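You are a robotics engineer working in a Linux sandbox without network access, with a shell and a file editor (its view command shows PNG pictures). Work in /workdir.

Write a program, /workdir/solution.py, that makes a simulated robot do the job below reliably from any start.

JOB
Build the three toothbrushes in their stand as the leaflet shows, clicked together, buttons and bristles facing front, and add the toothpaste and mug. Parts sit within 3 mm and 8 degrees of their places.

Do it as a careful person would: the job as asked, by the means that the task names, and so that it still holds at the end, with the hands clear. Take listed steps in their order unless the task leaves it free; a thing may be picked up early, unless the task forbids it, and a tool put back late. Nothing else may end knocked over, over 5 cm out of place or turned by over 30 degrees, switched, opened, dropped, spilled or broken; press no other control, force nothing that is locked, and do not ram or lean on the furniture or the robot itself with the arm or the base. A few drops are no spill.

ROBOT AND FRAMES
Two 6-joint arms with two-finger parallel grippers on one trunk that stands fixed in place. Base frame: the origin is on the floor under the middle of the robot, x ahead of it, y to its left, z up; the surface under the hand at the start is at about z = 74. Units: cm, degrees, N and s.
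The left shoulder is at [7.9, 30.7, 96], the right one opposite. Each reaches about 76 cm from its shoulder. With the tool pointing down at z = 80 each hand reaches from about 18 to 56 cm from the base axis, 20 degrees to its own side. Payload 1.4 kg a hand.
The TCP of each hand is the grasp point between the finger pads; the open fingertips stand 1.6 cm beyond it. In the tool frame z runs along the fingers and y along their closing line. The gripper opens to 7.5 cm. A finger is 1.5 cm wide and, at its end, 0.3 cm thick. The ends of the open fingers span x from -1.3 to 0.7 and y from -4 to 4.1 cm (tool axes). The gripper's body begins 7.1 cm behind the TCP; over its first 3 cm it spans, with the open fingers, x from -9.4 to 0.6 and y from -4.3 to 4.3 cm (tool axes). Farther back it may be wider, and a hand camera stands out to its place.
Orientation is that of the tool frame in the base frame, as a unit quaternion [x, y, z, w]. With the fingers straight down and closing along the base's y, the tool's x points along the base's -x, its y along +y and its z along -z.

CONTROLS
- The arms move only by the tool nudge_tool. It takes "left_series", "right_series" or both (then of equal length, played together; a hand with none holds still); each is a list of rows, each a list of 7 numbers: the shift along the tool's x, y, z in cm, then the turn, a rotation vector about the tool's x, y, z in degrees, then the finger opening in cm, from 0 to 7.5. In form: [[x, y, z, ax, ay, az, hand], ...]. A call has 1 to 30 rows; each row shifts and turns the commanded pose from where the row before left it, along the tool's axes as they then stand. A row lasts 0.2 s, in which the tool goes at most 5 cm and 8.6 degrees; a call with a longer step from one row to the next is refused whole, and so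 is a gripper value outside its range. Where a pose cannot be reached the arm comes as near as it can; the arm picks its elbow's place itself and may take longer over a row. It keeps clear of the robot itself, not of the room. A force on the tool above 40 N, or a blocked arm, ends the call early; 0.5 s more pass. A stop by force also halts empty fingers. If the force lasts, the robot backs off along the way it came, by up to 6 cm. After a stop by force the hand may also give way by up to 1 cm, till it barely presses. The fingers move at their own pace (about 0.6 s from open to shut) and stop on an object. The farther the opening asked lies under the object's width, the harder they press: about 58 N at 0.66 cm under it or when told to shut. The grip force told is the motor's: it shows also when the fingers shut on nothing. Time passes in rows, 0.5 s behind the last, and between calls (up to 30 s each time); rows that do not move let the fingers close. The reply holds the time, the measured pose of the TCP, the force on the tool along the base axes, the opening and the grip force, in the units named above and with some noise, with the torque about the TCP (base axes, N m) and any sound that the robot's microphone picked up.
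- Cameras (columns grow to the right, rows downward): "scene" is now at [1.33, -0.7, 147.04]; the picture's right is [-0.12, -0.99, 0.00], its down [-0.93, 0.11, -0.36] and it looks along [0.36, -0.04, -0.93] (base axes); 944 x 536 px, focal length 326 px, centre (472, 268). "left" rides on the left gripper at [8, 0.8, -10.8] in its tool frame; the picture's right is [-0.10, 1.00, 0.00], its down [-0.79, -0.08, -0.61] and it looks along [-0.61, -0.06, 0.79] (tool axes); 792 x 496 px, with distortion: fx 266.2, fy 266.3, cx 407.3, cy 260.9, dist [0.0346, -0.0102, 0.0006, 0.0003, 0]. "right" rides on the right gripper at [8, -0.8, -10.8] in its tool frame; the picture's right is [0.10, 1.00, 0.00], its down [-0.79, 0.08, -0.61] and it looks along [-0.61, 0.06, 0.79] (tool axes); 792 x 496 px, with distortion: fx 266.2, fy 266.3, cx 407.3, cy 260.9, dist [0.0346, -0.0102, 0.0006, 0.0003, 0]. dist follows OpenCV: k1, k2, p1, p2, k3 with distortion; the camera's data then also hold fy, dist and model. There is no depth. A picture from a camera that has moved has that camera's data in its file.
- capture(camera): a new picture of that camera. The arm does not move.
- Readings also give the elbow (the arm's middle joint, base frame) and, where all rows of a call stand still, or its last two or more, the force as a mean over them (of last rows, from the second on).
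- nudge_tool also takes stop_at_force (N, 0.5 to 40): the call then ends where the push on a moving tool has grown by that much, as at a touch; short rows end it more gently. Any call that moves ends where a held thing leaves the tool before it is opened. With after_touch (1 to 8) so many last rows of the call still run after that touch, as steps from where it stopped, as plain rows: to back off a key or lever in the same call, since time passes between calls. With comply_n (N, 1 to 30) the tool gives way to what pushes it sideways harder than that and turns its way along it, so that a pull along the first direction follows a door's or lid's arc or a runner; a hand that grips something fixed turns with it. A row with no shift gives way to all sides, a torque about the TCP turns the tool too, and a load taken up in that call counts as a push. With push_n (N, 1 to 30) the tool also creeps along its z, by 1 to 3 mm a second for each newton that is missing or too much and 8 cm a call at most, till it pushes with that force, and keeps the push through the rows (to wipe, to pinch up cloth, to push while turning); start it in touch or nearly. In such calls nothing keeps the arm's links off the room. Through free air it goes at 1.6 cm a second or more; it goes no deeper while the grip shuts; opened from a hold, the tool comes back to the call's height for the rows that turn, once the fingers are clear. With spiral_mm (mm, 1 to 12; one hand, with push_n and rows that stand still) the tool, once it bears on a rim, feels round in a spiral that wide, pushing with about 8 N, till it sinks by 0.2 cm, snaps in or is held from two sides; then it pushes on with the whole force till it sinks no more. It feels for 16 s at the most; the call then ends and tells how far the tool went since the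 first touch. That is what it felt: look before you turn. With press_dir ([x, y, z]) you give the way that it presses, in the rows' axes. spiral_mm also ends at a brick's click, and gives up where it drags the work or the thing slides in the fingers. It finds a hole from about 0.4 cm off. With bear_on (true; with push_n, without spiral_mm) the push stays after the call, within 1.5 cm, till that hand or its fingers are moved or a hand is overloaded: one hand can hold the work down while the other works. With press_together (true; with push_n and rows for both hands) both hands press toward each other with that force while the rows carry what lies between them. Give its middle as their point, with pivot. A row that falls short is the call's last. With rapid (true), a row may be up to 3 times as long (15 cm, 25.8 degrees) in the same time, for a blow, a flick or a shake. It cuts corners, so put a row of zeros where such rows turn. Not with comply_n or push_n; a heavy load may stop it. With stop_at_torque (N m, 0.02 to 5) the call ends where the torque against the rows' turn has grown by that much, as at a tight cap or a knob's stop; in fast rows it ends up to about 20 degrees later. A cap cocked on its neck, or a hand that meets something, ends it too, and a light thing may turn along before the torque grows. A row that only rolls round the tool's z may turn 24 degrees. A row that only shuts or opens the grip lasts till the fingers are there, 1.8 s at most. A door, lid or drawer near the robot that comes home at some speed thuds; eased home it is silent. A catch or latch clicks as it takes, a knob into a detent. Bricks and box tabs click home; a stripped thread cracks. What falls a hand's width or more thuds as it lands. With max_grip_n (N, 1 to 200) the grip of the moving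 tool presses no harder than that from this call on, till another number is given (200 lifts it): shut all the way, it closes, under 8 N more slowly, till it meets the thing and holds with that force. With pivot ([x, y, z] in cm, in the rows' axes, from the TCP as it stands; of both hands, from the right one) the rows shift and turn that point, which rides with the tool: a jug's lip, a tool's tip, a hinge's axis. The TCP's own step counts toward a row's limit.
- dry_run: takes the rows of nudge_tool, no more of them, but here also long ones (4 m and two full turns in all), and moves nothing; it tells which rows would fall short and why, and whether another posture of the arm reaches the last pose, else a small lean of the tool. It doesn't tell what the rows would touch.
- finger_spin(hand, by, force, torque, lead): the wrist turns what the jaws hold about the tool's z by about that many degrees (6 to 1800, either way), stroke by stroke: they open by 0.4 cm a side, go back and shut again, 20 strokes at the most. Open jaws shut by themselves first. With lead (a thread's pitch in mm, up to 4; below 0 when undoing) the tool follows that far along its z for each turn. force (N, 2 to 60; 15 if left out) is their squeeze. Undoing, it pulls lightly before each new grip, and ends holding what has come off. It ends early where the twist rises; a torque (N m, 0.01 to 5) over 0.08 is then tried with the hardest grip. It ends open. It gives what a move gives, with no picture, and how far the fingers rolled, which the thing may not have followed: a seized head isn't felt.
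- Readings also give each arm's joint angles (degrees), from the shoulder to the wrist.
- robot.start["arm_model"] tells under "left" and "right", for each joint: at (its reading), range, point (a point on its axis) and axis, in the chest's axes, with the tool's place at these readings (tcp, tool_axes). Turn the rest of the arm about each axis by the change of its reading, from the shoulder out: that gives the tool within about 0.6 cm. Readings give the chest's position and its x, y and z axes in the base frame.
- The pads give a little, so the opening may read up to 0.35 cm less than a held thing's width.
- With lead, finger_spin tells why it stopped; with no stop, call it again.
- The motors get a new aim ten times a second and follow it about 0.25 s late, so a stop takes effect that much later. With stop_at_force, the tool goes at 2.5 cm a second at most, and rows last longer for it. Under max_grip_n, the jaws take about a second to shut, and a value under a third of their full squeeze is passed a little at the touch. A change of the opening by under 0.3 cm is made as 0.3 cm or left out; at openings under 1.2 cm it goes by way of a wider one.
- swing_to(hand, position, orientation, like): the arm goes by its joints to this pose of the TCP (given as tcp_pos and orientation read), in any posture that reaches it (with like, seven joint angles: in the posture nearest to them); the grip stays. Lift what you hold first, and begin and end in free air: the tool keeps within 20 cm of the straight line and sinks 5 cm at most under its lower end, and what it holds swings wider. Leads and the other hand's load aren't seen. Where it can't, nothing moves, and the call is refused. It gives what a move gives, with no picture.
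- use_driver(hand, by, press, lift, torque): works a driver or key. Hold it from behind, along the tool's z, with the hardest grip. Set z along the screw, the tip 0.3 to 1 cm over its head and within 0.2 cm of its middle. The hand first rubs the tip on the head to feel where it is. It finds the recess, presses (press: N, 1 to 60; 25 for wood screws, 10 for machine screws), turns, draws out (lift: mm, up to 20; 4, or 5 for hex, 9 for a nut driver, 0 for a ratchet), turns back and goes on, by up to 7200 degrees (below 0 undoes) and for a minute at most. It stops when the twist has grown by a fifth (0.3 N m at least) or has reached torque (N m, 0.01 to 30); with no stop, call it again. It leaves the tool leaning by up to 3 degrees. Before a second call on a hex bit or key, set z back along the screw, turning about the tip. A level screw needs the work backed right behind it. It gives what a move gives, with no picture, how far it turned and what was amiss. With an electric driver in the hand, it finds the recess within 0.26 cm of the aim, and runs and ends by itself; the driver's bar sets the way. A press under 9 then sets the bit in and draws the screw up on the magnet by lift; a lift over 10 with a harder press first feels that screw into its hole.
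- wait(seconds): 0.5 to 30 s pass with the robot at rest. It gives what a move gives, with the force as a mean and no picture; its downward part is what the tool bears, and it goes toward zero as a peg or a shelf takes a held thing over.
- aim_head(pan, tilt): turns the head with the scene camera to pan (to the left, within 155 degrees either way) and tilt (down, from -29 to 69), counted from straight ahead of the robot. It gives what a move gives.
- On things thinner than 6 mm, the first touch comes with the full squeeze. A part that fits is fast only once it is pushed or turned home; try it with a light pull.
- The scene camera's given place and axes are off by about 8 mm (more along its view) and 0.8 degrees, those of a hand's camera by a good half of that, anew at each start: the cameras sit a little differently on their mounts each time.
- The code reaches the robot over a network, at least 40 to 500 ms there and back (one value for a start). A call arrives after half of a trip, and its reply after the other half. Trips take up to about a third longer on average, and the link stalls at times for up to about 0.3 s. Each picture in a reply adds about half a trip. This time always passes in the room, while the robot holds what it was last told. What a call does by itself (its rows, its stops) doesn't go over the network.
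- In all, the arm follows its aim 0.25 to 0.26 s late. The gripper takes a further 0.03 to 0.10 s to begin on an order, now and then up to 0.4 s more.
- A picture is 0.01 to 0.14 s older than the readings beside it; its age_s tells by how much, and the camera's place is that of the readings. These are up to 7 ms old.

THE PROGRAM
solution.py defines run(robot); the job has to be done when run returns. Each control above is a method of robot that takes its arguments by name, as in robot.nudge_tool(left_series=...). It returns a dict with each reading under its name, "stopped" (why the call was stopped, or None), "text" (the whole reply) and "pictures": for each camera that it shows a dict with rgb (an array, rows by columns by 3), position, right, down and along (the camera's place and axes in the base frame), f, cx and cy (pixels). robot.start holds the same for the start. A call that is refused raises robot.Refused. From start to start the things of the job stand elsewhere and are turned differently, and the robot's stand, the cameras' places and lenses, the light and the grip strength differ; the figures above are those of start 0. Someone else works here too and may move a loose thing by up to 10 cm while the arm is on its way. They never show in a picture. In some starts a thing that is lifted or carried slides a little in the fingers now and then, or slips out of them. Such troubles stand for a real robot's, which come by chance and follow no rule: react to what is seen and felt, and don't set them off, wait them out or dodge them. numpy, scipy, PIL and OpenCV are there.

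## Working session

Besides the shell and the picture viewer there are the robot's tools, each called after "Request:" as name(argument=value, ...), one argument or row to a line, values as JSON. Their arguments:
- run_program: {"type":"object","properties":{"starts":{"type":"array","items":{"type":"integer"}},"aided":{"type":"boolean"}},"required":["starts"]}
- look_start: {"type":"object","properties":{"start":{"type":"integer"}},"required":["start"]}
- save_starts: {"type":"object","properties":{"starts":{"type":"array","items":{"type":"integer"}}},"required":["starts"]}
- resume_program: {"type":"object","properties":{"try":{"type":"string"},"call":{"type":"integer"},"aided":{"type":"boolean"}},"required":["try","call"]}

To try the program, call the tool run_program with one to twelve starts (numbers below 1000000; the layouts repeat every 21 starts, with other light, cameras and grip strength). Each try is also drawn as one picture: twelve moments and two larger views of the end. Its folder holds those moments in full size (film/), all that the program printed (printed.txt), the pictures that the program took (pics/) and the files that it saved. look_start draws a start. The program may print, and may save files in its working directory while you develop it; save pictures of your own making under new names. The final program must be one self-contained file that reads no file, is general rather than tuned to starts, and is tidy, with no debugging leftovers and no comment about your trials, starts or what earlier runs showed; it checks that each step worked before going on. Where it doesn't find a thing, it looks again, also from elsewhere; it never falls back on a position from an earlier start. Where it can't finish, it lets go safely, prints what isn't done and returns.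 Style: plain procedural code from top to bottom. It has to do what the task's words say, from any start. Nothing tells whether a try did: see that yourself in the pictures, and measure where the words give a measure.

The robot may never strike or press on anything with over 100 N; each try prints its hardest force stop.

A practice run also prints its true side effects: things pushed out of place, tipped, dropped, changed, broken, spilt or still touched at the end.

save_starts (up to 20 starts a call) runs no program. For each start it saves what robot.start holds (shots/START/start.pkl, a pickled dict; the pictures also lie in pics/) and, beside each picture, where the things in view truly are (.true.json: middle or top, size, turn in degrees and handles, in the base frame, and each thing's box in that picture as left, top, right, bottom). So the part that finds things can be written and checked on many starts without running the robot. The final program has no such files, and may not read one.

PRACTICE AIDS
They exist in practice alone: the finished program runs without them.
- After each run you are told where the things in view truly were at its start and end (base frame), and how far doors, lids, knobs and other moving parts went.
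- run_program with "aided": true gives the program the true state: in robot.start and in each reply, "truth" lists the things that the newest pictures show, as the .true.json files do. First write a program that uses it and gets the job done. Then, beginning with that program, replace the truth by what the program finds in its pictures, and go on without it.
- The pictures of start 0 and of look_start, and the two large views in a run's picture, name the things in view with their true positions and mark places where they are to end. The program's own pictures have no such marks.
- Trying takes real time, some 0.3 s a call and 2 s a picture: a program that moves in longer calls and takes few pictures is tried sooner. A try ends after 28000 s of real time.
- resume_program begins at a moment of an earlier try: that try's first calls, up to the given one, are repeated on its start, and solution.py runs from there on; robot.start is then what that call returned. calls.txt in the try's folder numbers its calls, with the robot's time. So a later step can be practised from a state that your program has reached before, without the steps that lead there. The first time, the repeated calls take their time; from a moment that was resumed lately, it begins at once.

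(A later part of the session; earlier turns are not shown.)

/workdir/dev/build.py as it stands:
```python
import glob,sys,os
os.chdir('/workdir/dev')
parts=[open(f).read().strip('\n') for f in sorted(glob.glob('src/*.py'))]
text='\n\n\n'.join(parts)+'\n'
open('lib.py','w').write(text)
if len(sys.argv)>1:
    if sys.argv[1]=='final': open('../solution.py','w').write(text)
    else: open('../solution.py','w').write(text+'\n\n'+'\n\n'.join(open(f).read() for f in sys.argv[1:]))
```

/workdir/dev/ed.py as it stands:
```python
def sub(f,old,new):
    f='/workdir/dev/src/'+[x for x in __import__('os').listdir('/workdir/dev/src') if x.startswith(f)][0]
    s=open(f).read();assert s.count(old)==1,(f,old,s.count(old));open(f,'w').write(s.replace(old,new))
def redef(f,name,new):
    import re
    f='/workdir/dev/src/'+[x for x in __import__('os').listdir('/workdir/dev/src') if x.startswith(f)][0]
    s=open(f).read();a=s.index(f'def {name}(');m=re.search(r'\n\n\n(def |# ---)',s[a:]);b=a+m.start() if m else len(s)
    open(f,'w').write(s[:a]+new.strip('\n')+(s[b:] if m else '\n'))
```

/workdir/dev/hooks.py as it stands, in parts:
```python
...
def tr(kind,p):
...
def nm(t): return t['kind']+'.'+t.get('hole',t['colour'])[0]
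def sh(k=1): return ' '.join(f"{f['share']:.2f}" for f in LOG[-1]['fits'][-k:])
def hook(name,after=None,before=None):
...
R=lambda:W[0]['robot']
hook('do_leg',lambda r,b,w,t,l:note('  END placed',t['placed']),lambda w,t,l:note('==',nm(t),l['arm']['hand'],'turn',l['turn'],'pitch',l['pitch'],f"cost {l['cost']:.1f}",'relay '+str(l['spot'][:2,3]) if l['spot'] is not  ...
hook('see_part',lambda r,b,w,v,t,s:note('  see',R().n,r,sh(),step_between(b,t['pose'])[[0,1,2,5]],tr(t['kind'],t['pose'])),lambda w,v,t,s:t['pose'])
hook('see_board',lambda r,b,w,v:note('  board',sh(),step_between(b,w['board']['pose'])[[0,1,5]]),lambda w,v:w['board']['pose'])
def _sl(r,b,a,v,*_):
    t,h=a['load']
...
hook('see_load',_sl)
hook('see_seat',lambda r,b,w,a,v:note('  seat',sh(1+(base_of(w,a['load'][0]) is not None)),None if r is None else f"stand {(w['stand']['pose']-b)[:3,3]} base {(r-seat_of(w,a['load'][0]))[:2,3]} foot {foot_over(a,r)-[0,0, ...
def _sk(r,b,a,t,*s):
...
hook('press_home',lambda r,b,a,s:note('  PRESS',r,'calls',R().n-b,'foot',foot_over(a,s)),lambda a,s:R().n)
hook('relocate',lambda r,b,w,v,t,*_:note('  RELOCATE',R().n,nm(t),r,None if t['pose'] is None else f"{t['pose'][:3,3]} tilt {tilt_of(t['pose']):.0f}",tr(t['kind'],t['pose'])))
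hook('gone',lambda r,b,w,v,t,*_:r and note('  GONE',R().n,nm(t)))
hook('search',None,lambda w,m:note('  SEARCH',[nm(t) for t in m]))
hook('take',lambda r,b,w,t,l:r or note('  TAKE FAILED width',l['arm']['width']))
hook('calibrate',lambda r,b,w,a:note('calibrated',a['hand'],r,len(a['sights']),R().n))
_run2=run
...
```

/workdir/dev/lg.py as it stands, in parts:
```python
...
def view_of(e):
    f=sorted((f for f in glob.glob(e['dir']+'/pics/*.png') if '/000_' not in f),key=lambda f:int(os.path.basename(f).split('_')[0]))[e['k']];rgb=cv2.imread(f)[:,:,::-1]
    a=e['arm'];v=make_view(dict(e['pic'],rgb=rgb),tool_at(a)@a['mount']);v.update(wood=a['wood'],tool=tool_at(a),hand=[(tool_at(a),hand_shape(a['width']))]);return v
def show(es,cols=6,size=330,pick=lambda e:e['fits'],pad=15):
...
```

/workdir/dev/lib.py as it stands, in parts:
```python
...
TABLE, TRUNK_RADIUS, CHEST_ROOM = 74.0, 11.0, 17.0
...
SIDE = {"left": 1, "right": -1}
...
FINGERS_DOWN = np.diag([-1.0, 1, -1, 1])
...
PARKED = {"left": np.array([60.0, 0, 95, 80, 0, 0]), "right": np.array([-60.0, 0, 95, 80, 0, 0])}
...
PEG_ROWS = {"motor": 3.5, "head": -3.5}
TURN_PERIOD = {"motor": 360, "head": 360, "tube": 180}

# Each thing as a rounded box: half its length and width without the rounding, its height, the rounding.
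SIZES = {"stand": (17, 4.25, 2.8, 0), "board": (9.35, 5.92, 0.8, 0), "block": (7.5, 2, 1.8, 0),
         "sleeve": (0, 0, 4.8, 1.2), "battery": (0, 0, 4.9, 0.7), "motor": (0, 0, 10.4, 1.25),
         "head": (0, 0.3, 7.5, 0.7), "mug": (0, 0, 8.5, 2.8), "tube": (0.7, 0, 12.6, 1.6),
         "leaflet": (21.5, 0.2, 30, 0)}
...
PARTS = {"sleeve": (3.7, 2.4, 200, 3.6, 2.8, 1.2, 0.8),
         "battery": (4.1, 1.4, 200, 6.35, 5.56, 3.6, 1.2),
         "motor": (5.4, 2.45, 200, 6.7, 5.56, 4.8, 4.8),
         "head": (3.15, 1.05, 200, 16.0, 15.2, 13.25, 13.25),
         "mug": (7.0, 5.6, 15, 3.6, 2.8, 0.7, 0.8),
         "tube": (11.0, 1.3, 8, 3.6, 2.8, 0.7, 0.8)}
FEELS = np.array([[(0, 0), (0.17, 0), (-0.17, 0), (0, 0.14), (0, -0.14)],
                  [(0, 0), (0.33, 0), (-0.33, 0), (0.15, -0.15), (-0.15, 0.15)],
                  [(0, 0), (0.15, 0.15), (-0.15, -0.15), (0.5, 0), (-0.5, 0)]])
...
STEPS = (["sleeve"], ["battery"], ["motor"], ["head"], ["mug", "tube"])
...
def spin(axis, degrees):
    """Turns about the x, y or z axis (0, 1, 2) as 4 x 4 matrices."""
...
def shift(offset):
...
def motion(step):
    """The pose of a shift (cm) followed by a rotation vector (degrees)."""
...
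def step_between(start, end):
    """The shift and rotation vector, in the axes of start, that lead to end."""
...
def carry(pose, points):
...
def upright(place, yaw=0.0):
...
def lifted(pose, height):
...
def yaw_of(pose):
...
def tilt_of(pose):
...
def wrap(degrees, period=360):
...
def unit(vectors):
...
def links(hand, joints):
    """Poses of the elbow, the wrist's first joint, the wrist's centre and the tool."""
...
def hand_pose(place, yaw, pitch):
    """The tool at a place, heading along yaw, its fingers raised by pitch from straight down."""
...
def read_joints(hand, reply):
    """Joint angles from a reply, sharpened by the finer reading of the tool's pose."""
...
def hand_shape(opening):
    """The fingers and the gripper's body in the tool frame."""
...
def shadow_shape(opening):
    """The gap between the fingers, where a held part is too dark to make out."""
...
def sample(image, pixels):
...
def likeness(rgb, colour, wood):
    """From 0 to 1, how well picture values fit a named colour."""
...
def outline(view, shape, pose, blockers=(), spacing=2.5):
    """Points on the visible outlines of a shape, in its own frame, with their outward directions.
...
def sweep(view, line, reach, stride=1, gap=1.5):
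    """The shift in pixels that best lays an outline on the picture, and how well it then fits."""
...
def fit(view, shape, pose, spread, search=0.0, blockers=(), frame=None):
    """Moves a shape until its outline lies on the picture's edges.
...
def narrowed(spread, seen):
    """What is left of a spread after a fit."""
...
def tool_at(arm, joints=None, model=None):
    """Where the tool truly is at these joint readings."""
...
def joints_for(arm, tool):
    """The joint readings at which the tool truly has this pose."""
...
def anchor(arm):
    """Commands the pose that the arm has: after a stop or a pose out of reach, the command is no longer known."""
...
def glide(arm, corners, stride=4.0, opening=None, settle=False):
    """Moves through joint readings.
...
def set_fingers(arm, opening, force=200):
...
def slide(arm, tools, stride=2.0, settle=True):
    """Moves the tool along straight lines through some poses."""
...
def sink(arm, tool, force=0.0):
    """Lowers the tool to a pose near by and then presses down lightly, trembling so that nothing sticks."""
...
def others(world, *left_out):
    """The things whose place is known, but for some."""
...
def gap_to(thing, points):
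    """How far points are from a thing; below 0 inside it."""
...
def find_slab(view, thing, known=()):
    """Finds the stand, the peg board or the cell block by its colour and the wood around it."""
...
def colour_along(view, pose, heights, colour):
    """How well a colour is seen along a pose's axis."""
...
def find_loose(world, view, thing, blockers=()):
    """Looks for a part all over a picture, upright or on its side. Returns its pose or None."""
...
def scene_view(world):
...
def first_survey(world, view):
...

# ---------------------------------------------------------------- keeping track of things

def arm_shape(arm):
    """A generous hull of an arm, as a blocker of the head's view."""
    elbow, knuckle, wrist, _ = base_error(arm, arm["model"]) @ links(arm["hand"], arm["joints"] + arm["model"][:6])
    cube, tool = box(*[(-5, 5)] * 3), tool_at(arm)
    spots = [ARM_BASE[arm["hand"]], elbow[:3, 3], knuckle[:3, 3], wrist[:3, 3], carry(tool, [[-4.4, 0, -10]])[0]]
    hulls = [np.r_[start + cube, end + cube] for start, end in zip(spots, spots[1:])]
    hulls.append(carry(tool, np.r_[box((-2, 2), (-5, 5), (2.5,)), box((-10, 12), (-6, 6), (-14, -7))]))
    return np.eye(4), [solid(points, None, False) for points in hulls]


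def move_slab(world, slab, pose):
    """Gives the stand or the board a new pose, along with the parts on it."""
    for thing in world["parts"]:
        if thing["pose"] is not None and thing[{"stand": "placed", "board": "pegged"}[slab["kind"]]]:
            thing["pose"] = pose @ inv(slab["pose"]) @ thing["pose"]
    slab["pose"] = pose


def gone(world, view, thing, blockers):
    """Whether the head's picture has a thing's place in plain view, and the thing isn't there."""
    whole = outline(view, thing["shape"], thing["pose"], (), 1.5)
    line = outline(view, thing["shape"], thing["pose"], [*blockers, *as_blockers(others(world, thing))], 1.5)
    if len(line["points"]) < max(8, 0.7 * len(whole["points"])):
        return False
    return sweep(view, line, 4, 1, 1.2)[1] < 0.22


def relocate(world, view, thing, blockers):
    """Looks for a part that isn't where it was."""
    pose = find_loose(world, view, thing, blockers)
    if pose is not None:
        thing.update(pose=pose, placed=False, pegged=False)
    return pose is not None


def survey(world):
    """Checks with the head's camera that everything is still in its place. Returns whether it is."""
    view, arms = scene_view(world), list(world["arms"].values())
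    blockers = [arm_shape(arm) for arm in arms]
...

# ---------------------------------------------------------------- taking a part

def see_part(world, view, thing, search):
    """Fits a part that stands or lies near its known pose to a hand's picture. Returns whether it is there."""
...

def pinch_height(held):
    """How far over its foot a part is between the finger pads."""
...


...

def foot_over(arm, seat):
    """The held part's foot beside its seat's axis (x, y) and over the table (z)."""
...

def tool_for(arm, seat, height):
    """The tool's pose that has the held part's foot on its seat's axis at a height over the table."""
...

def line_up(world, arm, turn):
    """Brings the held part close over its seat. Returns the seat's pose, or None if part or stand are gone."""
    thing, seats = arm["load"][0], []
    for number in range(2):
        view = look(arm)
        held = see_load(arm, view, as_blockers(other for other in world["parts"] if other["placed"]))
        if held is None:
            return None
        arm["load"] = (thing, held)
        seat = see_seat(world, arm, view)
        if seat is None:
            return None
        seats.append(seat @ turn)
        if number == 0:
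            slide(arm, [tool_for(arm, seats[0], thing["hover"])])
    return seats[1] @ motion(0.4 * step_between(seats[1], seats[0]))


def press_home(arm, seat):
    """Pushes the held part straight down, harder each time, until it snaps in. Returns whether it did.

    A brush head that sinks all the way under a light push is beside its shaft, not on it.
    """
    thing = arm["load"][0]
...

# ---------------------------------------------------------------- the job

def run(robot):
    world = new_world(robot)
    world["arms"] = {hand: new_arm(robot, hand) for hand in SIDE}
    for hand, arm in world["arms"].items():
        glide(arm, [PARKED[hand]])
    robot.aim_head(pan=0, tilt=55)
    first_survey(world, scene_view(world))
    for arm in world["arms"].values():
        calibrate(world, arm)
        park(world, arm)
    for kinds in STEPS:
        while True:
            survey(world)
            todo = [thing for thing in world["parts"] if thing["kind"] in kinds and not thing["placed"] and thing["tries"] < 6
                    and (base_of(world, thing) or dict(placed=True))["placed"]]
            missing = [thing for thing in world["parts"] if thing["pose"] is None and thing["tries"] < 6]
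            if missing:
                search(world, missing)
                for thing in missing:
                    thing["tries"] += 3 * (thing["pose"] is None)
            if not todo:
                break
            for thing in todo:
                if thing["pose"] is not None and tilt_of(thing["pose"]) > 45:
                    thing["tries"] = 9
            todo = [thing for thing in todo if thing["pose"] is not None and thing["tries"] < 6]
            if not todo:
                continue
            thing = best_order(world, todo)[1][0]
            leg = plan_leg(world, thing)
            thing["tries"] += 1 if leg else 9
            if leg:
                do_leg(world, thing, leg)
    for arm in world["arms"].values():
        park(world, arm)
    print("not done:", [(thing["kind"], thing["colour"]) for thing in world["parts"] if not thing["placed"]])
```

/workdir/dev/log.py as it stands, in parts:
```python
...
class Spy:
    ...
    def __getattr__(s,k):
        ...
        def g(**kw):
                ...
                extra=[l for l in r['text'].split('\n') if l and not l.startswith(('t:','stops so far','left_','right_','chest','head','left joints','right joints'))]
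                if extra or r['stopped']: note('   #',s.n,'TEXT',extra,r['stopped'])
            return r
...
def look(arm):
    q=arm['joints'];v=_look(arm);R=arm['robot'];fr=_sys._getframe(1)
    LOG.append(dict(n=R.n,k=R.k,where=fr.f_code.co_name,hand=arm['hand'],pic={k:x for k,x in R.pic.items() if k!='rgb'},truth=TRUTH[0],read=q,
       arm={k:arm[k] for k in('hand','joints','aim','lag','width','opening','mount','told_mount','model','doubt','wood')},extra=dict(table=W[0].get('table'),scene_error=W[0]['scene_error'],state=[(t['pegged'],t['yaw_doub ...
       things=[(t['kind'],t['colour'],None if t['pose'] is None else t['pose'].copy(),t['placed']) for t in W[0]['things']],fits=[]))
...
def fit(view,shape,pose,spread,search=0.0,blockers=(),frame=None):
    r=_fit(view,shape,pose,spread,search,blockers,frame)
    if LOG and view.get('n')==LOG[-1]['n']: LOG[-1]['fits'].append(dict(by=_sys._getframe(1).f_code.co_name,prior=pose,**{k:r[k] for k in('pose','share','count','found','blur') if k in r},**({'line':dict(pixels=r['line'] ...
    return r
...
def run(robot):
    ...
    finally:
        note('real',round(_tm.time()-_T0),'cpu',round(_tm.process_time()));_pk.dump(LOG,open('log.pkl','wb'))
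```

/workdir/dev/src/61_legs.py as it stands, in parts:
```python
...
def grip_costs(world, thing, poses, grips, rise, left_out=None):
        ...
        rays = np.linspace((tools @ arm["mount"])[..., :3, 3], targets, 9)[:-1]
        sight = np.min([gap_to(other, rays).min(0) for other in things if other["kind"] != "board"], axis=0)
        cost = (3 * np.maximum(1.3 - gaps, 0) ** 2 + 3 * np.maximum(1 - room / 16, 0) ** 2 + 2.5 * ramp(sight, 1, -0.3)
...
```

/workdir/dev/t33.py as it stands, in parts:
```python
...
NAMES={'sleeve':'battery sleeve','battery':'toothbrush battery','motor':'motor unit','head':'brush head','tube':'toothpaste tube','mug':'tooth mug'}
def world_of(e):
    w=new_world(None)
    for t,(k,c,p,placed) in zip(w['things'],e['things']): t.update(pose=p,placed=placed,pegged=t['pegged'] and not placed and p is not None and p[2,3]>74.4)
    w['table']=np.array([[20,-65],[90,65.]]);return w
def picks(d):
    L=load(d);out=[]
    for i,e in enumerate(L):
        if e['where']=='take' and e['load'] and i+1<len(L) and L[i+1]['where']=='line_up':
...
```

```bash
cd /workdir/dev; cat > e6.py <<'E'
from ed import *
sub('61','''        sight = np.min([gap_to(other, rays).min(0) for other in things if other["kind"] != "board"], axis=0)''',
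'''        sight = np.min([gap_to(other, rays).min(0) for other in things if other["kind"] in PARTS], 0, initial=1)''')
open('src/75_survey.py','w').write('''# ---------------------------------------------------------------- keeping track of things

def move_slab(world, slab, pose):
    """Gives the stand, the board or the block a new pose, along with the parts on it."""
    for thing in world["parts"]:
        if thing["pose"] is not None and dict(stand=thing["placed"], board=thing["pegged"]).get(slab["kind"]):
            thing["pose"] = pose @ inv(slab["pose"]) @ thing["pose"]
    slab["pose"] = pose


def gone(world, view, thing):
    """Whether the head's picture has a thing's place in plain view, and the thing isn't there."""
    whole = outline(view, thing["shape"], thing["pose"], (), 1.5)
    line = outline(view, thing["shape"], thing["pose"], in_the_way(world, view, thing), 1.5)
    if len(line["points"]) < max(8, 0.7 * len(whole["points"])):
        return False
    return sweep(view, line, 4, 1, 1.2)[1] < 0.22


def relocate(world, view, thing):
    """Looks all over a picture for a part that isn't where it was. Returns whether it is found."""
    pose = find_loose(world, view, thing)
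    if pose is not None:
        thing.update(pose=pose, rough=True)
    return pose is not None


def survey(world):
    """Checks with the head's camera that everything is still in its place, and looks for what is not."""
    view, held = scene_view(world), [arm["load"][0] for arm in world["arms"] if arm["load"]]
    lost = [thing for thing in others(world, world["leaflet"], *held)
            if not thing["placed"] and not thing["rough"] and gone(world, view, thing)]
    if not lost:
        return
    for arm in world["arms"]:
        park(world, arm)
    view = scene_view(world)
    for thing in lost:
        if not gone(world, view, thing):
            continue
        if thing["kind"] in PARTS:
            relocate(world, view, thing)
        elif (pose := find_slab(view, thing, others(world, thing, *world["parts"]))) is not None:
            turn = wrap(yaw_of(pose) - yaw_of(thing["pose"]), 180)
            move_slab(world, thing, upright(pose[:3, 3], yaw_of(thing["pose"]) + turn))


def search(world, thing):
    """Looks for a part whose place is unknown: with the head, then with the hands from several sides."""
    for arm in world["arms"]:
        park(world, arm)
    if not thing["stalls"] and relocate(world, scene_view(world), thing):
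        return True
    for arm in world["arms"]:
        for x, y, turn in ((46, 46, -35), (44, 2, 35), (30, 30, -75), (52, 22, 0)) * arm["ready"]:
            side, aside = SIDE[arm["hand"]], (0, 20, -20)[thing["stalls"] % 3]
            travel(world, arm, joints_for(arm, hand_pose([x, side * y, TABLE + 27], side * turn + aside, 10)), 7.5)
            if relocate(world, look(arm), thing):
                return True
        park(world, arm)
    return False


def look_at(world, thing, point, distance, pitches, views, heading=None):
    """A hand's picture of a point from a side that the views haven't had, or along a heading; or None."""
    turn, pitch = np.reshape(np.meshgrid(range(-180, 180, 15), pitches), (2, -1))
    tool = hand_pose(np.zeros(3), turn, pitch) @ shift([0, 0, -distance])
    grips = dict(tool=tool, clear=tool, opening=np.full(len(turn), 7.3))
    costs = grip_costs(world, thing, shift([point]), grips, 0)
    for number, arm in enumerate(world["arms"]):
        for view in views:
            unlike = norm(unit((tool @ arm["mount"])[:, :3, 3]) - unit(view["pose"][:3, 3] - point), axis=1)
            costs[0, number] += 6 * np.exp(-(unlike / 0.7) ** 2) + (view["hand"] != arm["hand"])
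    if heading is not None:
        costs += (wrap(turn - heading) / 25) ** 2
    leg = cheapest(world, costs, grips)
    if leg is None:
        return None
    make_room(world, leg["arm"])
    travel(world, leg["arm"], joints_for(leg["arm"], shift(point) @ leg["tool"]), leg["opening"])
    return dict(look(leg["arm"]), hand=leg["arm"]["hand"])


def fit_views(world, views, thing, pose):
    """Fits a part to pictures from several sides at once. Returns how well it fits, and its pose."""
    spread = np.array([1.0, 1.0, 0.8, 8, 8, 8] if tilt_of(pose) > 1 else [1.0, 1.0, 0.8, 3, 3, 0.01])
    prior, camera_doubt = np.diag(spread ** -2), np.diag(np.repeat([0.12, 0.5], 3) ** 2)
    for search in (2.0, 0.7):
        frame, firm, pull = shift(middle_of(thing, pose)), prior, np.zeros(6)
        fits = [fit(view, thing["shape"], pose, spread, search, in_the_way(world, view, thing), frame) for view in views]
        for seen in fits:
            if seen["share"] > 0.35:
                trust = inv(np.eye(6) + seen["firm"] @ camera_doubt)
                firm = firm + trust @ seen["firm"]
                pull = pull + trust @ (seen["firm"] + prior) @ step_between(frame, seen["pose"] @ inv(pose) @ frame)
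        pose = frame @ motion(np.linalg.solve(firm, pull)) @ inv(frame) @ pose
    fits = [fit(view, thing["shape"], pose, [0.15, 0.15, 0.15, 1, 1, 1], 0.3, in_the_way(world, view, thing), frame)
            for view in views]
    return np.mean([seen["share"] * shows_colour(view, thing, seen) for view, seen in zip(views, fits)]), pose


def come_to_rest(world, thing, pose):
    """A measured pose, set onto what the part stands or lies on if it is nearly there."""
    on_side, middle = tilt_of(pose) > 12, middle_of(thing, pose)
    if not on_side:
        pose = upright(middle - [0, 0, SIZES[thing["kind"]][2] / 2], yaw_of(pose))
    gaps = (middle[2] - SIZES[thing["kind"]][3] if on_side else pose[2, 3]) - TABLE - floors_at(world, thing, middle)
    gap = min(gaps, key=abs)
    return lifted(pose, -gap) if abs(gap) < 0.6 and (not on_side or abs(tilt_of(pose) - 90) < 7) else pose


def inspect(world, thing):
    """Looks at a part from two sides to learn just how it stands or lies. Returns whether it is there."""
    views, guesses, before = [], [], thing["pose"]
    for _ in range(2):
        view = look_at(world, thing, middle_of(thing), 6 + SIZES[thing["kind"]][2] / 2, (0, 15, 30, 45), views)
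        if view is None:
            break
        views.append(view)
        guesses += [pose for pose in guess_poses(world, view, thing) if norm((pose - before)[:2, 3]) < 18][:5]
    rolls = (0, 90, 180, 270) if thing["kind"] == "head" else (0,)
    fits = [fit_views(world, views, thing, pose @ spin(2, roll)) for pose in guesses for roll in rolls]
    share, pose = max(fits, key=lambda result: result[0], default=(0, None))
    if share < 0.35:
        thing.update(pose=None, pegged=False)
        return False
    if thing["pegged"] and norm((pose - before)[:3, 3]) < 1:
        thing.update(pose=before, rough=False)
    else:
        thing.update(pose=come_to_rest(world, thing, pose), rough=False, pegged=False, yaw_doubt=180)
    return True


def see_turn(world, view, thing):
    """Finds in a hand's picture which way a standing part faces, by its button, bristles or crimp."""
    blockers, body, mark = in_the_way(world, view, thing), thing["shape"][:-1], thing["shape"][-1:]
    if thing["kind"] == "tube":
        body, mark = mark, body
    pose = fit(view, body, thing["pose"], [0.4, 0.4, 0.12, 0.3, 0.3, 0.01], 1.0, blockers)["pose"]
    best = (0.3, None)
    for turned in pose @ spin(2, np.arange(0, TURN_PERIOD[thing["kind"]], 8)):
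        line = outline(view, mark, turned, [*blockers, (pose, body)], 1.5)
        if len(line["points"]) > 20:
            best = max(best, (sweep(view, line, 1)[1], turned), key=lambda option: option[0])
    if best[1] is not None:
        thing.update(pose=best[1], yaw_doubt=8)
        see_part(world, view, thing, 0.3)


def find_turn(world, thing):
    """Looks at a standing part from one side after another until its turn is known. Returns whether it is."""
    views = []
    while thing["yaw_doubt"] > 3 and len(views) < 5:
        point = carry(thing["pose"], [[0, 0, MARK_HEIGHTS[thing["kind"]]]])[0]
        facing = yaw_of(thing["pose"]) + 90 if thing["yaw_doubt"] < 90 and thing["kind"] == "motor" else None
        pitches = (0, 10, 20) if thing["kind"] == "tube" else (25, 35, 45)
        view = look_at(world, thing, point, 5, pitches, views, facing)
        if view is None:
            break
        views.append(view)
        see_turn(world, view, thing)
    return thing["yaw_doubt"] < 6


def see_part(world, view, thing, search):
    """Fits a part that stands or lies near its known pose to a hand's picture. Returns whether it is there."""
    yaw = 3 if fallen(thing) else min(thing["yaw_doubt"], 10) if thing["kind"] in TURN_PERIOD else 0.01
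    spread, frame = np.array([search / 3, search / 3, 0.12, 0.3, 0.3, yaw]), shift(middle_of(thing))
    seen = max((fit(view, thing["shape"], thing["pose"], spread, reach, in_the_way(world, view, thing), frame)
                for reach in (0, search)), key=lambda result: result["share"])
    if seen["share"] < 0.55 or not shows_colour(view, thing, seen):
        return False
    thing.update(pose=seen["pose"], yaw_doubt=min(thing["yaw_doubt"], 1 + 2 * narrowed(spread, seen)[5]))
    return True


def shows_colour(view, thing, seen):
    """Whether a part's colour fills the outline that was fitted for it."""
    if not seen["count"]:
        return False
    line = seen["line"]
    inner = (line["pixels"] - 3 * line["normals"])[line["colours"] == thing["colour"]]
    return len(inner) > 0 and likeness(sample(view["rgb"], inner[None]), thing["colour"], view["wood"]).mean() > 0.3


def see_board(world, view):
    """Sharpens the board's pose, and with it the turn that its parts share."""
    board = world["board"]
    seen = fit(view, board["shape"], board["pose"], [0.7, 0.7, 0.2, 0.3, 0.3, 2], 1.5, in_the_way(world, view))
    if seen["share"] > 0.5 and seen["count"] > 50:
        board["pose"] = upright([*seen["pose"][:2, 3], TABLE], yaw_of(seen["pose"]))
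        for thing in world["parts"]:
            if thing["pegged"] and thing["pose"] is not None:
                thing["pose"] = min(pegs_of(board["pose"], thing["kind"]), key=lambda peg: norm((peg - thing["pose"])[:3, 3]))
''')
sub('00','''TURN_PERIOD = {"motor": 360, "head": 360, "tube": 180}
''','''TURN_PERIOD = {"motor": 360, "head": 360, "tube": 180}
MARK_HEIGHTS = {"motor": 4.2, "head": 6.8, "tube": 11.0}
''')
s=open('src/80_work.py').read()
keep=lambda name:(lambda a:s[a:s.index('\n\n\n',a)])(s.index(f'def {name}('))
open('src/80_work.py','w').write('''# ---------------------------------------------------------------- taking a part

'''+keep('pinch_height')+'''


def see_load(world, arm, view):
    """Measures how the part sits in the hand, in which it may have slid. Returns whether it is still there."""
    thing, held = arm["load"]
    if arm["width"] < 0.4:
        return False
    blockers = [*in_the_way(world, view, thing), (view["tool"], shadow_shape(arm["width"]))]
    pose, yaw = view["tool"] @ held, 1 if thing["kind"] in ("motor", "tube") else 0.01
    frame = pose @ shift([0, 0, pinch_height(held)]) @ spin(2, yaw_of(inv(held) @ spin(2, 90)) - 90)
    best = fit(view, thing["shape"], pose, [0.05, 0.15, 0.06, 2, 0.4, yaw], 0.6, blockers, frame)
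    for drop in (0, 0.7, 1.4, 2.1) * int(best["share"] < 0.88):
        seen = fit(view, thing["shape"], lifted(pose, -drop), [0.15, 0.15, 0.35, 3, 3, 2 * yaw], 1.0, blockers, frame)
        seen["share"] -= 0.1 + 0.02 * drop
        if seen["share"] > best["share"] and middle_of(thing, seen["pose"])[2] < middle_of(thing, pose)[2] + 0.4:
            best = seen
    if best["share"] > 0.35:
        arm["load"] = (thing, inv(view["tool"]) @ best["pose"])
    return True


def reach_for(world, thing, leg):
    """Brings the open fingers around a part, by sight. Returns the last picture, or None if the part isn't there."""
    arm, expected = leg["arm"], thing["pose"]
    travel(world, arm, joints_for(arm, expected @ leg["clear"]), leg["opening"], settle=True)
    view = look(arm)
    if thing["pegged"]:
        see_board(world, view)
    if not see_part(world, view, thing, 2.0):
        thing["rough"] = True
        relocate(world, view, thing)
        return None
    if norm((thing["pose"] - expected)[:3, 3]) > 2:
        return None
    way = [thing["pose"] @ leg["clear"]]
    for _ in range(3):
        slide(arm, [*way, lifted(thing["pose"], -0.15 * fallen(thing)) @ leg["tool"]])
        view, way = look(arm), []
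        if not see_part(world, view, thing, 0.6):
            let_go(arm, leg)
            return None
        miss = step_between(lifted(thing["pose"], -0.15 * fallen(thing)) @ leg["tool"], view["tool"])
        if norm(miss[:3]) < 0.25 and norm(miss[3:]) < 3:
            break
    return view


def take(world, thing, leg):
    """Grips a part and lifts it. Returns whether it is in the hand."""
    arm, view = leg["arm"], reach_for(world, thing, leg)
    if view is None:
        return False
    set_fingers(arm, 0, thing["force"])
    if fallen(thing):
        gripped = 0.65 * leg["width"] - 0.2 < arm["width"] < leg["width"] + 0.6
    else:
        gripped = abs(arm["width"] + 0.1 - leg["width"]) < 0.45
    if not gripped:
        thing["rough"] = not thing["pegged"]
        let_go(arm, leg)
        return False
    held = inv(view["tool"]) @ thing["pose"]
    arm["load"] = (thing, shift([0, -carry(held, [[0, 0, pinch_height(held)]])[0, 1], 0]) @ held)
    thing["pegged"] = False
    slide(arm, [lifted(tool_at(arm), LIFT)], 1.0, False)
    if not see_load(world, arm, look(arm)):
        give_up_load(arm)
        return False
    short = LIFT - (tool_at(arm) @ arm["load"][1] - thing["pose"])[2, 3]
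    if short > 1.1:
        slide(arm, [lifted(tool_at(arm), short + 0.3)], 1.0, False)
    return True


'''+keep('let_go')+'''


def give_up_load(arm):
    """Draws the hand up after a part has slipped out of it; the part has to be found again."""
    arm["load"][0].update(pose=None, stalls=0)
    arm["load"] = None
    slide(arm, [lifted(tool_at(arm), 5)], 1.5, False)


# ---------------------------------------------------------------- putting a part in its place

def see_seat(world, arm, view):
    """Where the held part's seat is as a hand's picture shows it, by the stand and the part below; or None."""
    thing, held = arm["load"]
    stand, base, seat = world["stand"], base_of(world, thing), seat_of(world, thing)
    load = (view["tool"] @ held, thing["shape"])
    frame, spread = shift(carry(seat, [[0, 0, thing["rim"] - thing["home"]]])[0]), np.array([0.3, 0.3, 0.2, 0.3, 0.3, 0.4])
    seen = fit(view, stand["shape"], stand["pose"], spread, 1.0, [load, *in_the_way(world, view, thing, stand)], frame)
    error = np.eye(4)
    if seen["share"] > 0.55:
        error, spread = seen["pose"] @ inv(stand["pose"]), narrowed(spread, seen)
    if base is not None:
        pose = error @ seat_of(world, base)
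        below = fit(view, base["shape"], pose, np.hypot(spread, [0.1, 0.1, 0.03, 0.3, 0.3, 1.5]), 0.3 + 2 * spread[:2].max(),
                    [load, *in_the_way(world, view, thing, base)], error @ frame)
        if below["share"] > 0.45:
            return shift(((below["pose"] @ inv(pose) - np.eye(4)) @ error @ frame)[:3, 3]) @ error @ seat
    return error @ seat if seen["share"] > 0.55 else None


def follow_stand(world, arm, view):
    """Looks for a stand that has shifted in a hand's picture, and gives it its new pose."""
    stand, (thing, held) = world["stand"], arm["load"]
    blockers = [(view["tool"] @ held, thing["shape"]), *in_the_way(world, view, thing, stand)]
    seen = fit(view, stand["shape"], stand["pose"], [1.5, 1.5, 0.2, 0.3, 0.3, 3], 3.0, blockers)
    if seen["share"] > 0.6 and seen["count"] > 60:
        move_slab(world, stand, upright([*seen["pose"][:2, 3], TABLE], yaw_of(seen["pose"])))


'''+keep('foot_over')+'\n\n\n'+keep('tool_for')+'''


def line_up(world, arm, turn):
    """Brings the held part close over its seat. Returns the seat's pose, or None if part or stand are gone."""
    thing, seats = arm["load"][0], []
    for number in range(2):
        view = look(arm)
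        if not see_load(world, arm, view):
            return None
        seat = see_seat(world, arm, view)
        if seat is None or norm((seat - seat_of(world, thing))[:2, 3]) > 0.8:
            follow_stand(world, arm, view)
            seat = see_seat(world, arm, view)
        if seat is None:
            return None
        seats.append(seat @ turn)
        if number == 0:
            slide(arm, [tool_for(arm, seats[0], thing["hover"])])
    return seats[1] @ motion(0.4 * step_between(seats[1], seats[0]))


'''+keep('press_home')+'''


def try_spot(arm, seat, offset):
    """Lowers the held part at one spot over its seat and, if it goes in there, brings it home. Returns whether it did."""
    thing = arm["load"][0]
    guess = shift(spin(2, yaw_of(tool_at(arm) @ FINGERS_DOWN))[:3, :2] @ offset) @ seat
    slide(arm, [lifted(tool_at(arm), thing["hover"] - foot_over(arm, seat)[2]), tool_for(arm, guess, thing["hover"])])
    if arm["width"] < 0.4:
        return False
    sink(arm, tool_for(arm, guess, thing["rim"] - 0.3), 1.5)
    foot = foot_over(arm, guess)
    if foot[2] > thing["rim"] - 0.3 or norm(foot[:2]) > 0.9 or arm["width"] < 0.4:
        return False
    found = guess @ shift([*foot[:2] / 3, 0])
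    if thing["kind"] in PEG_ROWS:
        return press_home(arm, found)
    sink(arm, tool_for(arm, found, thing["release"]), 0.5)
    return foot_over(arm, seat)[2] < thing["release"] + 0.55


def insert(world, thing, leg):
    """Carries the held part to its seat and puts it in. Returns whether it is home."""
    arm = leg["arm"]
    travel(world, arm, joints_for(arm, tool_for(arm, seat_of(world, thing) @ leg["goal"], thing["hover"] + 1.3)), settle=True)
    for offsets in FEELS:
        seat = line_up(world, arm, leg["goal"])
        if seat is None:
            return False
        for offset in offsets:
            if try_spot(arm, seat, offset):
                return True
            if arm["width"] < 0.4:
                return False
            if arm["adrift"]:
                break
        slide(arm, [lifted(tool_at(arm), thing["hover"] + 1 - foot_over(arm, seat)[2])], 1.0)
        if arm["adrift"]:
            anchor(arm)
    return False


def set_down(world, arm, spot):
    """Lowers the held part onto the table. Returns whether it got there."""
    thing = arm["load"][0]
    travel(world, arm, joints_for(arm, lifted(spot, 2.0) @ inv(arm["load"][1])), settle=True)
    if not see_load(world, arm, look(arm)):
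        return False
    held = arm["load"][1]
    slide(arm, [lifted(spot, 0.6) @ inv(held)])
    sink(arm, lifted(spot, -0.25) @ inv(held))
    pose, was_down = tool_at(arm) @ held, fallen(thing)
    if tilt_of(spot) > 45:
        thing.update(pose=pose, rough=True)
    else:
        thing.update(pose=upright([*pose[:2, 3], TABLE], yaw_of(pose)), yaw_doubt=180 if was_down else 2)
    return arm["width"] > 0.4


def spare_spot(world, thing, leg):
    """A free spot on the table that the hand reaches with its present grip, or else where the part came from."""
    spots = free_spots(world, thing, fallen(thing))
    grip = {name: np.array([leg[name]]) for name in ("tool", "clear", "opening")}
    costs = grip_costs(world, thing, spots, grip, LIFT)[:, list(SIDE).index(leg["arm"]["hand"]), 0]
    costs += norm(spots[:, :3, 3] - tool_at(leg["arm"])[:3, 3], axis=1) / 20
    return spots[costs.argmin()] if np.isfinite(costs).any() else thing["pose"]


def sits_right(world, thing):
    """Whether a part that needs no click has been seen all the way down in its seat, and rightly turned."""
    step = step_between(seat_of(world, thing), thing["pose"])
    turned = thing["kind"] == "tube" and (thing["yaw_doubt"] > 6 or abs(wrap(step[5], 180)) > 5.5)
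    return thing["kind"] not in PEG_ROWS and at_seat(world, thing) and step[2] < 0.5 and not turned


def see_home(world, arm, thing):
    """Checks by sight that a part that was let go in its seat has come to rest there."""
    view = look(arm)
    if thing["kind"] == "battery":
        return colour_along(view, thing["pose"], (5.3, 6.0), thing["colour"]) < 0.5
    thing.update(yaw_doubt=4)
    thing["rough"] = not see_part(world, view, thing, 0.8)
    return not thing["rough"] and sits_right(world, thing)


def do_leg(world, thing, leg):
    """Takes a part and brings it to its seat or to a spot on the table. Returns whether that went as planned."""
    arm, start = leg["arm"], thing["pose"]
    make_room(world, arm)
    if not take(world, thing, leg):
        thing["misses"].append((arm["hand"], start @ leg["tool"]))
        return False
    survey(world)
    done = insert(world, thing, leg) if leg["to_seat"] else set_down(world, arm, leg["goal"])
    if not done and arm["width"] > 0.4:
        thing["misses"].append((arm["hand"], tool_for(arm, seat_of(world, thing) @ leg["goal"], thing["release"])))
        set_down(world, arm, spare_spot(world, thing, leg))
    if arm["width"] < 0.4 and not done:
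        give_up_load(arm)
        return True
    let_go(arm, leg)
    if done and leg["to_seat"]:
        thing["pose"] = seat_of(world, thing) @ leg["goal"]
        thing["placed"] = thing["kind"] in PEG_ROWS or see_home(world, arm, thing)
    return done
''')
open('src/90_run.py','w').write('''# ---------------------------------------------------------------- the job

def next_part(world):
    """The part to work on: one that is lost or has fallen, or else one of the leaflet's earliest open step."""
    todo = [thing for thing in world["parts"]
            if not thing["placed"] and thing["tries"] < MOST_TRIES and thing["stalls"] < MOST_STALLS]
    upset = [thing for thing in todo if thing["pose"] is None or thing["rough"] or fallen(thing)]
    for thing in upset:
        if thing["stalls"] < 2:
            return thing
    for kinds in STEPS:
        due = [thing for thing in todo if thing["kind"] in kinds and (base_of(world, thing) or dict(placed=True))["placed"]]
        due = [thing for thing in due if thing["stalls"] == min(other["stalls"] for other in due)]
        if due:
            return next((thing for thing in due if any(thing is other for other in upset)), None) or best_order(world, due)[1][0]
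    return None


def work_on(world, thing):
    """Does what a part needs next: finding, a closer look or a carry. Returns whether that got anywhere."""
    if thing["pose"] is None:
        return search(world, thing)
    if thing["rough"]:
        return inspect(world, thing)
    if thing["kind"] in TURN_PERIOD and thing["yaw_doubt"] >= 6 and not fallen(thing):
        return find_turn(world, thing)
    if sits_right(world, thing):
        thing["placed"] = True
        return True
    leg = plan_leg(world, thing)
    return leg is not None and do_leg(world, thing, leg)


def get_ready(world):
    """Clears the head's view, finds the things and measures the arms. Returns whether the job can begin."""
    for arm in world["arms"]:
        glide(arm, [PARKED[arm["hand"]]])
    for pan, tilt in ((0, 55), (0, 63), (20, 55), (-20, 55)):
        world["robot"].aim_head(pan=pan, tilt=tilt)
        if first_survey(world, scene_view(world)):
            break
    else:
        return False
    for arm in world["arms"]:
        calibrate(world, arm)
        park(world, arm)
    return any(arm["ready"] for arm in world["arms"])


def run(robot):
    world = new_world(robot)
    if get_ready(world):
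        while True:
            survey(world)
            thing = next_part(world)
            if thing is None:
                break
            thing["tries"] += 1
            if not work_on(world, thing):
                thing["stalls"] += 1
        for arm in world["arms"]:
            park(world, arm)
    left = [f"{thing.get('hole', '')} {thing['kind']}".strip() for thing in world["parts"] if not thing["placed"]]
    print("Not in place: " + ", ".join(left) if left else "All parts are in place.")
''')
E
python3 e6.py; python3 build.py; python3 -m pyflakes lib.py 2>/dev/null || python3 -c "import lib"; grep -n 'arms"\]\.\|as_blockers\|"hand"\]\]' lib.py | head
```

```text
531:    return shift(ARM_BASE[arm["hand"]]) @ motion(model[6:12]) @ shift(-ARM_BASE[arm["hand"]])
566:    hand, side, q = arm["hand"], SIDE[arm["hand"]], arm["joints"]
851:    spots = [ARM_BASE[arm["hand"]], elbow[:3, 3], knuckle[:3, 3], wrist[:3, 3], carry(tool, [[-4.4, 0, -10]])[0]]
1125:    if abs(arm["joints"] - PARKED[arm["hand"]]).max() > 4:
1126:        travel(world, arm, PARKED[arm["hand"]])
1137:    picture = arm["robot"].capture(camera=arm["hand"])["pictures"][arm["hand"]]
1197:    side = SIDE[arm["hand"]]
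1201:    places = np.c_[ARM_BASE[arm["hand"]][:2] + reach[:, None] * np.c_[np.cos(angle), np.sin(angle)], height]
1294:            side, aside = SIDE[arm["hand"]], (0, 20, -20)[thing["stalls"] % 3]
1752:        glide(arm, [PARKED[arm["hand"]]])
```

```bash
cd /workdir/dev; python3 - <<'E'
s=open('log.py').read()
s=s.replace("state=[(t['pegged'],t['yaw_doubt']) for t in W[0]['things']])","state=[(t['pegged'],t['yaw_doubt'],t['rough']) for t in W[0]['things']],cur=CUR[0])")
s=s.replace("LOG=[];","LOG=[];CUR=[None];")
s=s.replace("where=fr.f_code.co_name,","where=fr.f_code.co_name if fr.f_code.co_name!='look_at' else fr.f_back.f_code.co_name,")
s=s.replace("if LOG and view.get('n')==LOG[-1]['n']:","if LOG and view.get('n')==LOG[-1]['n'] and len(LOG[-1]['fits'])<16:")
s=s.replace("""note('   #',s.n,'TEXT',extra,r['stopped'])""","""note('   #',s.n,'TEXT',str(extra)[:170])""")
s+='''_sv=scene_view;SCENES=[]
def scene_view(world):
    v=_sv(world);R=world['robot']
    SCENES.append(dict(n=R.n,k=R.k,view={k:x for k,x in v.items() if k not in('rgb','robot')},arms=[{k:a[k] for k in('hand','joints','model')} for a in world['arms']],truth=TRUTH[0],
       things=[(t['kind'],t['colour'],None if t['pose'] is None else t['pose'].copy(),t['placed']) for t in world['things']]))
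    return v
'''
s=s.replace("_pk.dump(LOG,open('log.pkl','wb'))","_pk.dump(LOG,open('log.pkl','wb'));_pk.dump(SCENES,open('scenes.pkl','wb'))")
open('log.py','w').write(s)
s=open('hooks.py').read()
a=s.index("hook('do_leg'");b=s.index("hook('see_part'")
s=s[:a]+'''def _dl(w,t,l):
    T=l['tool'];P=t['pose']@T
    note('==',nm(t),l['arm']['hand'],'head',round(yaw_of(P@FINGERS_DOWN)),'pitch',round(np.degrees(np.arcsin(-P[2,0]))),f"cost {l['cost']:.1f}",
      f"FALLEN rel {tilt_of(T@FINGERS_DOWN):.0f} level {T[2,3]:.1f} open {l['opening']:.1f}" if fallen(t) else '','' if l['to_seat'] else f"relay {l['goal'][:2,3]} tilt {tilt_of(l['goal']):.0f}",'call',R().n)
hook('do_leg',lambda r,b,w,t,l:note('  END',r,'placed',t['placed']),_dl)
def _wo(w,t): CUR[0]=[k for k,x in enumerate(w['things']) if x is t][0]
hook('work_on',lambda r,b,w,t:r or note('  STALL',nm(t),t['stalls']+1),_wo)
def ps(t): return None if t['pose'] is None else f"{middle_of(t)} tilt {tilt_of(t['pose']):.0f} to {np.degrees(np.arctan2(*t['pose'][1::-1,2])):.0f}"
hook('inspect',lambda r,b,w,t:note('  INSPECT',R().n,nm(t),r,ps(t),tr(t['kind'],t['pose'])))
hook('see_turn',lambda r,b,w,v,t:note('  TURN',R().n,nm(t),f"doubt {t['yaw_doubt']:.1f}",tr(t['kind'],t['pose'])))
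hook('see_home',lambda r,b,w,a,t:note('  home' if r else '  NOT HOME',R().n))
hook('follow_stand',lambda r,b,w,a,v:note('  FOLLOW STAND',step_between(b,w['stand']['pose'])),lambda w,a,v:w['stand']['pose'])
'''+s[b:]
a=s.index("def _sl(");b=s.index("hook('see_seat'")
s=s[:a]+'''def _sl(r,h,w,a,v):
    t,n=a['load']
    if not r: return note('  LOAD GONE',R().n,a['width']) 
    F=upright([0,0,0],yaw_of(v['tool']@FINGERS_DOWN))[:3,:3].T
    note('  load',R().n,'w',a['width'],sh(5),'foot',F@(v['tool']@n-v['tool']@h)[:3,3],'rot',F@(v['tool']@h)[:3,:3]@step_between(h,n)[3:],tr(t['kind'],v['tool']@n))
hook('see_load',_sl,lambda w,a,v:a['load'][1])
'''+s[b:]
s=s.replace("stand {(w['stand']['pose']-b)[:3,3]} base","base")
s=s.replace("""None if t['pose'] is None else f"{t['pose'][:3,3]} tilt {tilt_of(t['pose']):.0f}",""","ps(t),")
s=s.replace("hook('search',None,lambda w,m:note('  SEARCH',[nm(t) for t in m]))","hook('search',None,lambda w,t:note('  SEARCH',nm(t)))")
s=s.replace("a['hand'],r,len(a['sights'])","a['hand'],a['ready'],len(a['sights'])")
s=s.replace("note('  see',R().n,r,sh(),step_between(b,t['pose'])[[0,1,2,5]]","note('  see',R().n,r,sh(2),np.r_[(t['pose']-b)[:3,3],step_between(b,t['pose'])[5]]")
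open('hooks.py','w').write(s)
s=open('lg.py').read()
s=s.replace("hand=[(tool_at(a),hand_shape(a['width']))]","hand=e['hand'],robot=[(tool_at(a),hand_shape(a['width']))]")
s+='''def world_of(e):
    parts=[new_thing(k,"green" if k=="battery" else c)|dict(hole=c) for k in ("sleeve","battery","motor","head") for c in BRUSH_HOLES]+[new_thing("mug","yellow"),new_thing("tube","blue")]
    fixed=dict(stand=new_thing("stand","white"),board=new_thing("board","grey"),block=new_thing("block","grey"),leaflet=new_thing("leaflet","white"))
    w=dict(fixed,parts=parts,things=[*fixed.values(),*parts],table=e['extra']['table'],scene_error=e['extra']['scene_error'])
    for t,(k,c,p,placed),s in zip(w['things'],e['things'],e['extra']['state']): t.update(pose=p,placed=placed,pegged=s[0],yaw_doubt=s[1],rough=len(s)>2 and s[2])
    return w
'''
open('lg.py','w').write(s)
E
cat > x7.py <<'E'
# ---- development: let go of parts on purpose in mid-carry, to practise the rescue
DROP=dict(sleeve=1,battery=1,motor=1,head=1,mug=1,tube=1);RNG=[None]
_travel=travel
def travel(world,arm,goal,opening=None,settle=False):
    if RNG[0] is None:
        RNG[0]=np.random.default_rng(int(abs(world['robot'].start['left_tcp_pos'][0])*1000))
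    if arm['load'] and settle:
        t=arm['load'][0]
        if DROP[t['kind']]>0 and not t.get('dropped') and not fallen(t):
            DROP[t['kind']]-=1;t['dropped']=1
            aims=fill_in(arm['hand'],np.array([arm['aim'],*(np.array(route(world,arm,goal,0))+arm['lag'])]),3.0)
            k=int(RNG[0].integers(1,len(aims)));aims=aims[:k+3]
            if len(aims)>28: play(arm,aims[:-28]);k-=len(aims)-28;aims=aims[-28:]
            poses=links(arm['hand'],[arm['aim'],*aims,*[aims[-1]]*2])[3];w=min(arm['width']+1.0,7.5)
            r=arm['robot'].nudge_tool(**{arm['hand']+'_series':[[*step_between(a,b).tolist(),0.0 if i<k else w] for i,(a,b) in enumerate(zip(poses,poses[1:]))]})
            arm.update(aim=aims[-1],joints=read_joints(arm['hand'],r),opening=w,width=0.0)
            note('  DROPPED',nm(t),'row',k,'at',poses[k][:3,3]);return r
    return _travel(world,arm,goal,opening,settle)
E
python3 build.py log.py hooks.py x7.py; cat > t49.py <<'E'
# plan timing for fallen parts, offline
from lg import *
L=load('022_start53');e=L[-1];w=world_of(e)
w['arms']=[dict([x for x in L if x['hand']==h][-1]['arm'],ready=True,load=None) for h in SIDE]
w['board']['pose']=w['board']['pose'] if norm(min(pegs_of(w['board']['pose'],'head'),key=lambda p:norm((p-w['parts'][11]['pose'])[:3,3]))[:3,3]-w['parts'][11]['pose'][:3,3])<1 else w['board']['pose']@spin(2,180)
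w['parts'][8]['pose']=None
for i in (0,3,6,9,12,13):
    t=w['parts'][i];old=t['pose']
    for h in (0,60,120,180,240,300):
        t['pose']=lying(t,np.array([34,-15,74.]),h)@spin(2,33*(t['kind']!='tube'));t0=time.time()
        l=plan_leg(w,t)
        if l is None: print(t['kind'],h,None);continue
        P=t['pose']@l['tool']
        print(t['kind'],h,l['arm']['hand'],f"cost {l['cost']:.1f} rel {tilt_of(l['tool']@FINGERS_DOWN):.0f} level {l['tool'][2,3]:.1f} pitch {np.degrees(np.arcsin(-P[2,0])):.0f} tcpz {P[2,3]-74:.2f} goal",l['goal'][:2,3],round(tilt_of(l['goal'])),f"{time.time()-t0:.1f}s")
    t['pose']=old
E
python3 t49.py
```

```text
sleeve 0 right cost 16.2 rel 105 level 2.3 pitch 15 tcpz 1.89 goal [ 38.62 -14.32] 90 3.9s
sleeve 60 left cost 8.4 rel 52 level 3.1 pitch -38 tcpz 2.00 goal [ 32. -18.] 0 3.7s
sleeve 120 right cost 8.1 rel 52 level 3.1 pitch -38 tcpz 2.00 goal [38.  0.] 0 3.8s
sleeve 180 right cost 15.8 rel 75 level 2.7 pitch 15 tcpz 1.89 goal [39.7  1.7] 90 3.9s
sleeve 240 right cost 11.9 rel 52 level 3.8 pitch 38 tcpz 1.73 goal [ 32. -24.] 0 3.7s
sleeve 300 left cost 16.0 rel 105 level 1.3 pitch 15 tcpz 1.89 goal [36.8  -3.92] 90 3.8s
battery 0 right cost 16.5 rel 105 level 2.3 pitch 15 tcpz 1.89 goal [ 38.63 -14.37] 90 4.0s
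battery 60 left cost 8.8 rel 57 level 4.4 pitch -33 tcpz 1.96 goal [ 32. -18.] 0 3.9s
battery 120 right cost 8.5 rel 57 level 4.4 pitch -33 tcpz 1.96 goal [38.  6.] 0 4.0s
battery 180 left cost 12.9 rel 57 level 4.3 pitch 33 tcpz 1.78 goal [32. 30.] 0 3.9s
battery 240 right cost 11.4 rel 52 level 4.4 pitch 38 tcpz 1.73 goal [ 32. -24.] 0 3.9s
battery 300 left cost 16.4 rel 105 level 1.2 pitch 15 tcpz 1.89 goal [36.77 -3.88] 90 3.9s
motor 0 right cost 16.4 rel 105 level 4.8 pitch 15 tcpz 1.89 goal [ 39.35 -42.98] 90 4.0s
motor 60 left cost 8.1 rel 62 level 5.4 pitch -28 tcpz 2.03 goal [ 32. -18.] 0 3.9s
motor 120 right cost 7.5 rel 62 level 5.4 pitch -28 tcpz 2.03 goal [ 56. -42.] 0 2.6s
motor 180 left cost 10.1 rel 52 level 5.4 pitch 38 tcpz 1.73 goal [32. 30.] 0 5.0s
motor 240 right cost 10.4 rel 57 level 5.3 pitch 33 tcpz 1.78 goal [ 32. -24.] 0 5.3s
motor 300 right cost 7.6 rel 62 level 5.4 pitch -28 tcpz 2.03 goal [ 56. -42.] 0 4.2s
head 0 right cost 17.2 rel 105 level 2.7 pitch 15 tcpz 1.89 goal [35.35 -9.35] 90 3.3s
head 60 left cost 9.8 rel 57 level 3.8 pitch -33 tcpz 1.96 goal [ 32. -18.] 0 3.3s
head 120 right cost 9.2 rel 57 level 3.8 pitch -33 tcpz 1.96 goal [38.  6.] 0 3.5s
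head 180 left cost 10.8 rel 52 level 3.8 pitch 38 tcpz 1.73 goal [32. 30.] 0 3.6s
head 240 right cost 11.2 rel 52 level 3.8 pitch 38 tcpz 1.73 goal [ 32. -24.] 0 3.5s
head 300 right cost 10.9 rel 52 level 3.0 pitch -38 tcpz 1.88 goal [38.  6.] 0 3.4s
mug 0 right cost 12.3 rel 105 level 4.5 pitch 15 tcpz 2.80 goal [ 39.1  -16.11] 90 2.9s
mug 60 left cost 7.1 rel 57 level 4.5 pitch -33 tcpz 2.80 goal [ 32. -18.] 0 2.8s
mug 120 right cost 6.4 rel 57 level 4.5 pitch -33 tcpz 2.80 goal [ 50. -48.] 0 1.4s
mug 180 right cost 10.4 rel 57 level 4.5 pitch 33 tcpz 2.80 goal [ 32. -24.] 0 3.0s
mug 240 right cost 9.2 rel 52 level 4.5 pitch 38 tcpz 2.80 goal [ 32. -24.] 0 2.9s
mug 300 right cost 6.5 rel 57 level 4.5 pitch -33 tcpz 2.80 goal [ 50. -48.] 0 2.9s
tube 0 right cost 11.1 rel 62 level 5.7 pitch -28 tcpz 2.03 goal [38.  0.] 0 3.3s
tube 60 right cost 8.0 rel 62 level 5.7 pitch -28 tcpz 2.03 goal [ 56. -42.] 0 3.3s
tube 120 right cost 7.5 rel 62 level 5.7 pitch -28 tcpz 2.03 goal [ 56. -42.] 0 1.9s
tube 180 left cost 10.1 rel 52 level 5.6 pitch 38 tcpz 1.73 goal [32. 30.] 0 3.1s
tube 240 right cost 10.3 rel 52 level 4.1 pitch 38 tcpz 1.73 goal [ 38. -12.] 0 3.2s
tube 300 right cost 7.5 rel 62 level 5.7 pitch -28 tcpz 2.03 goal [38.  0.] 0 1.9s
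```

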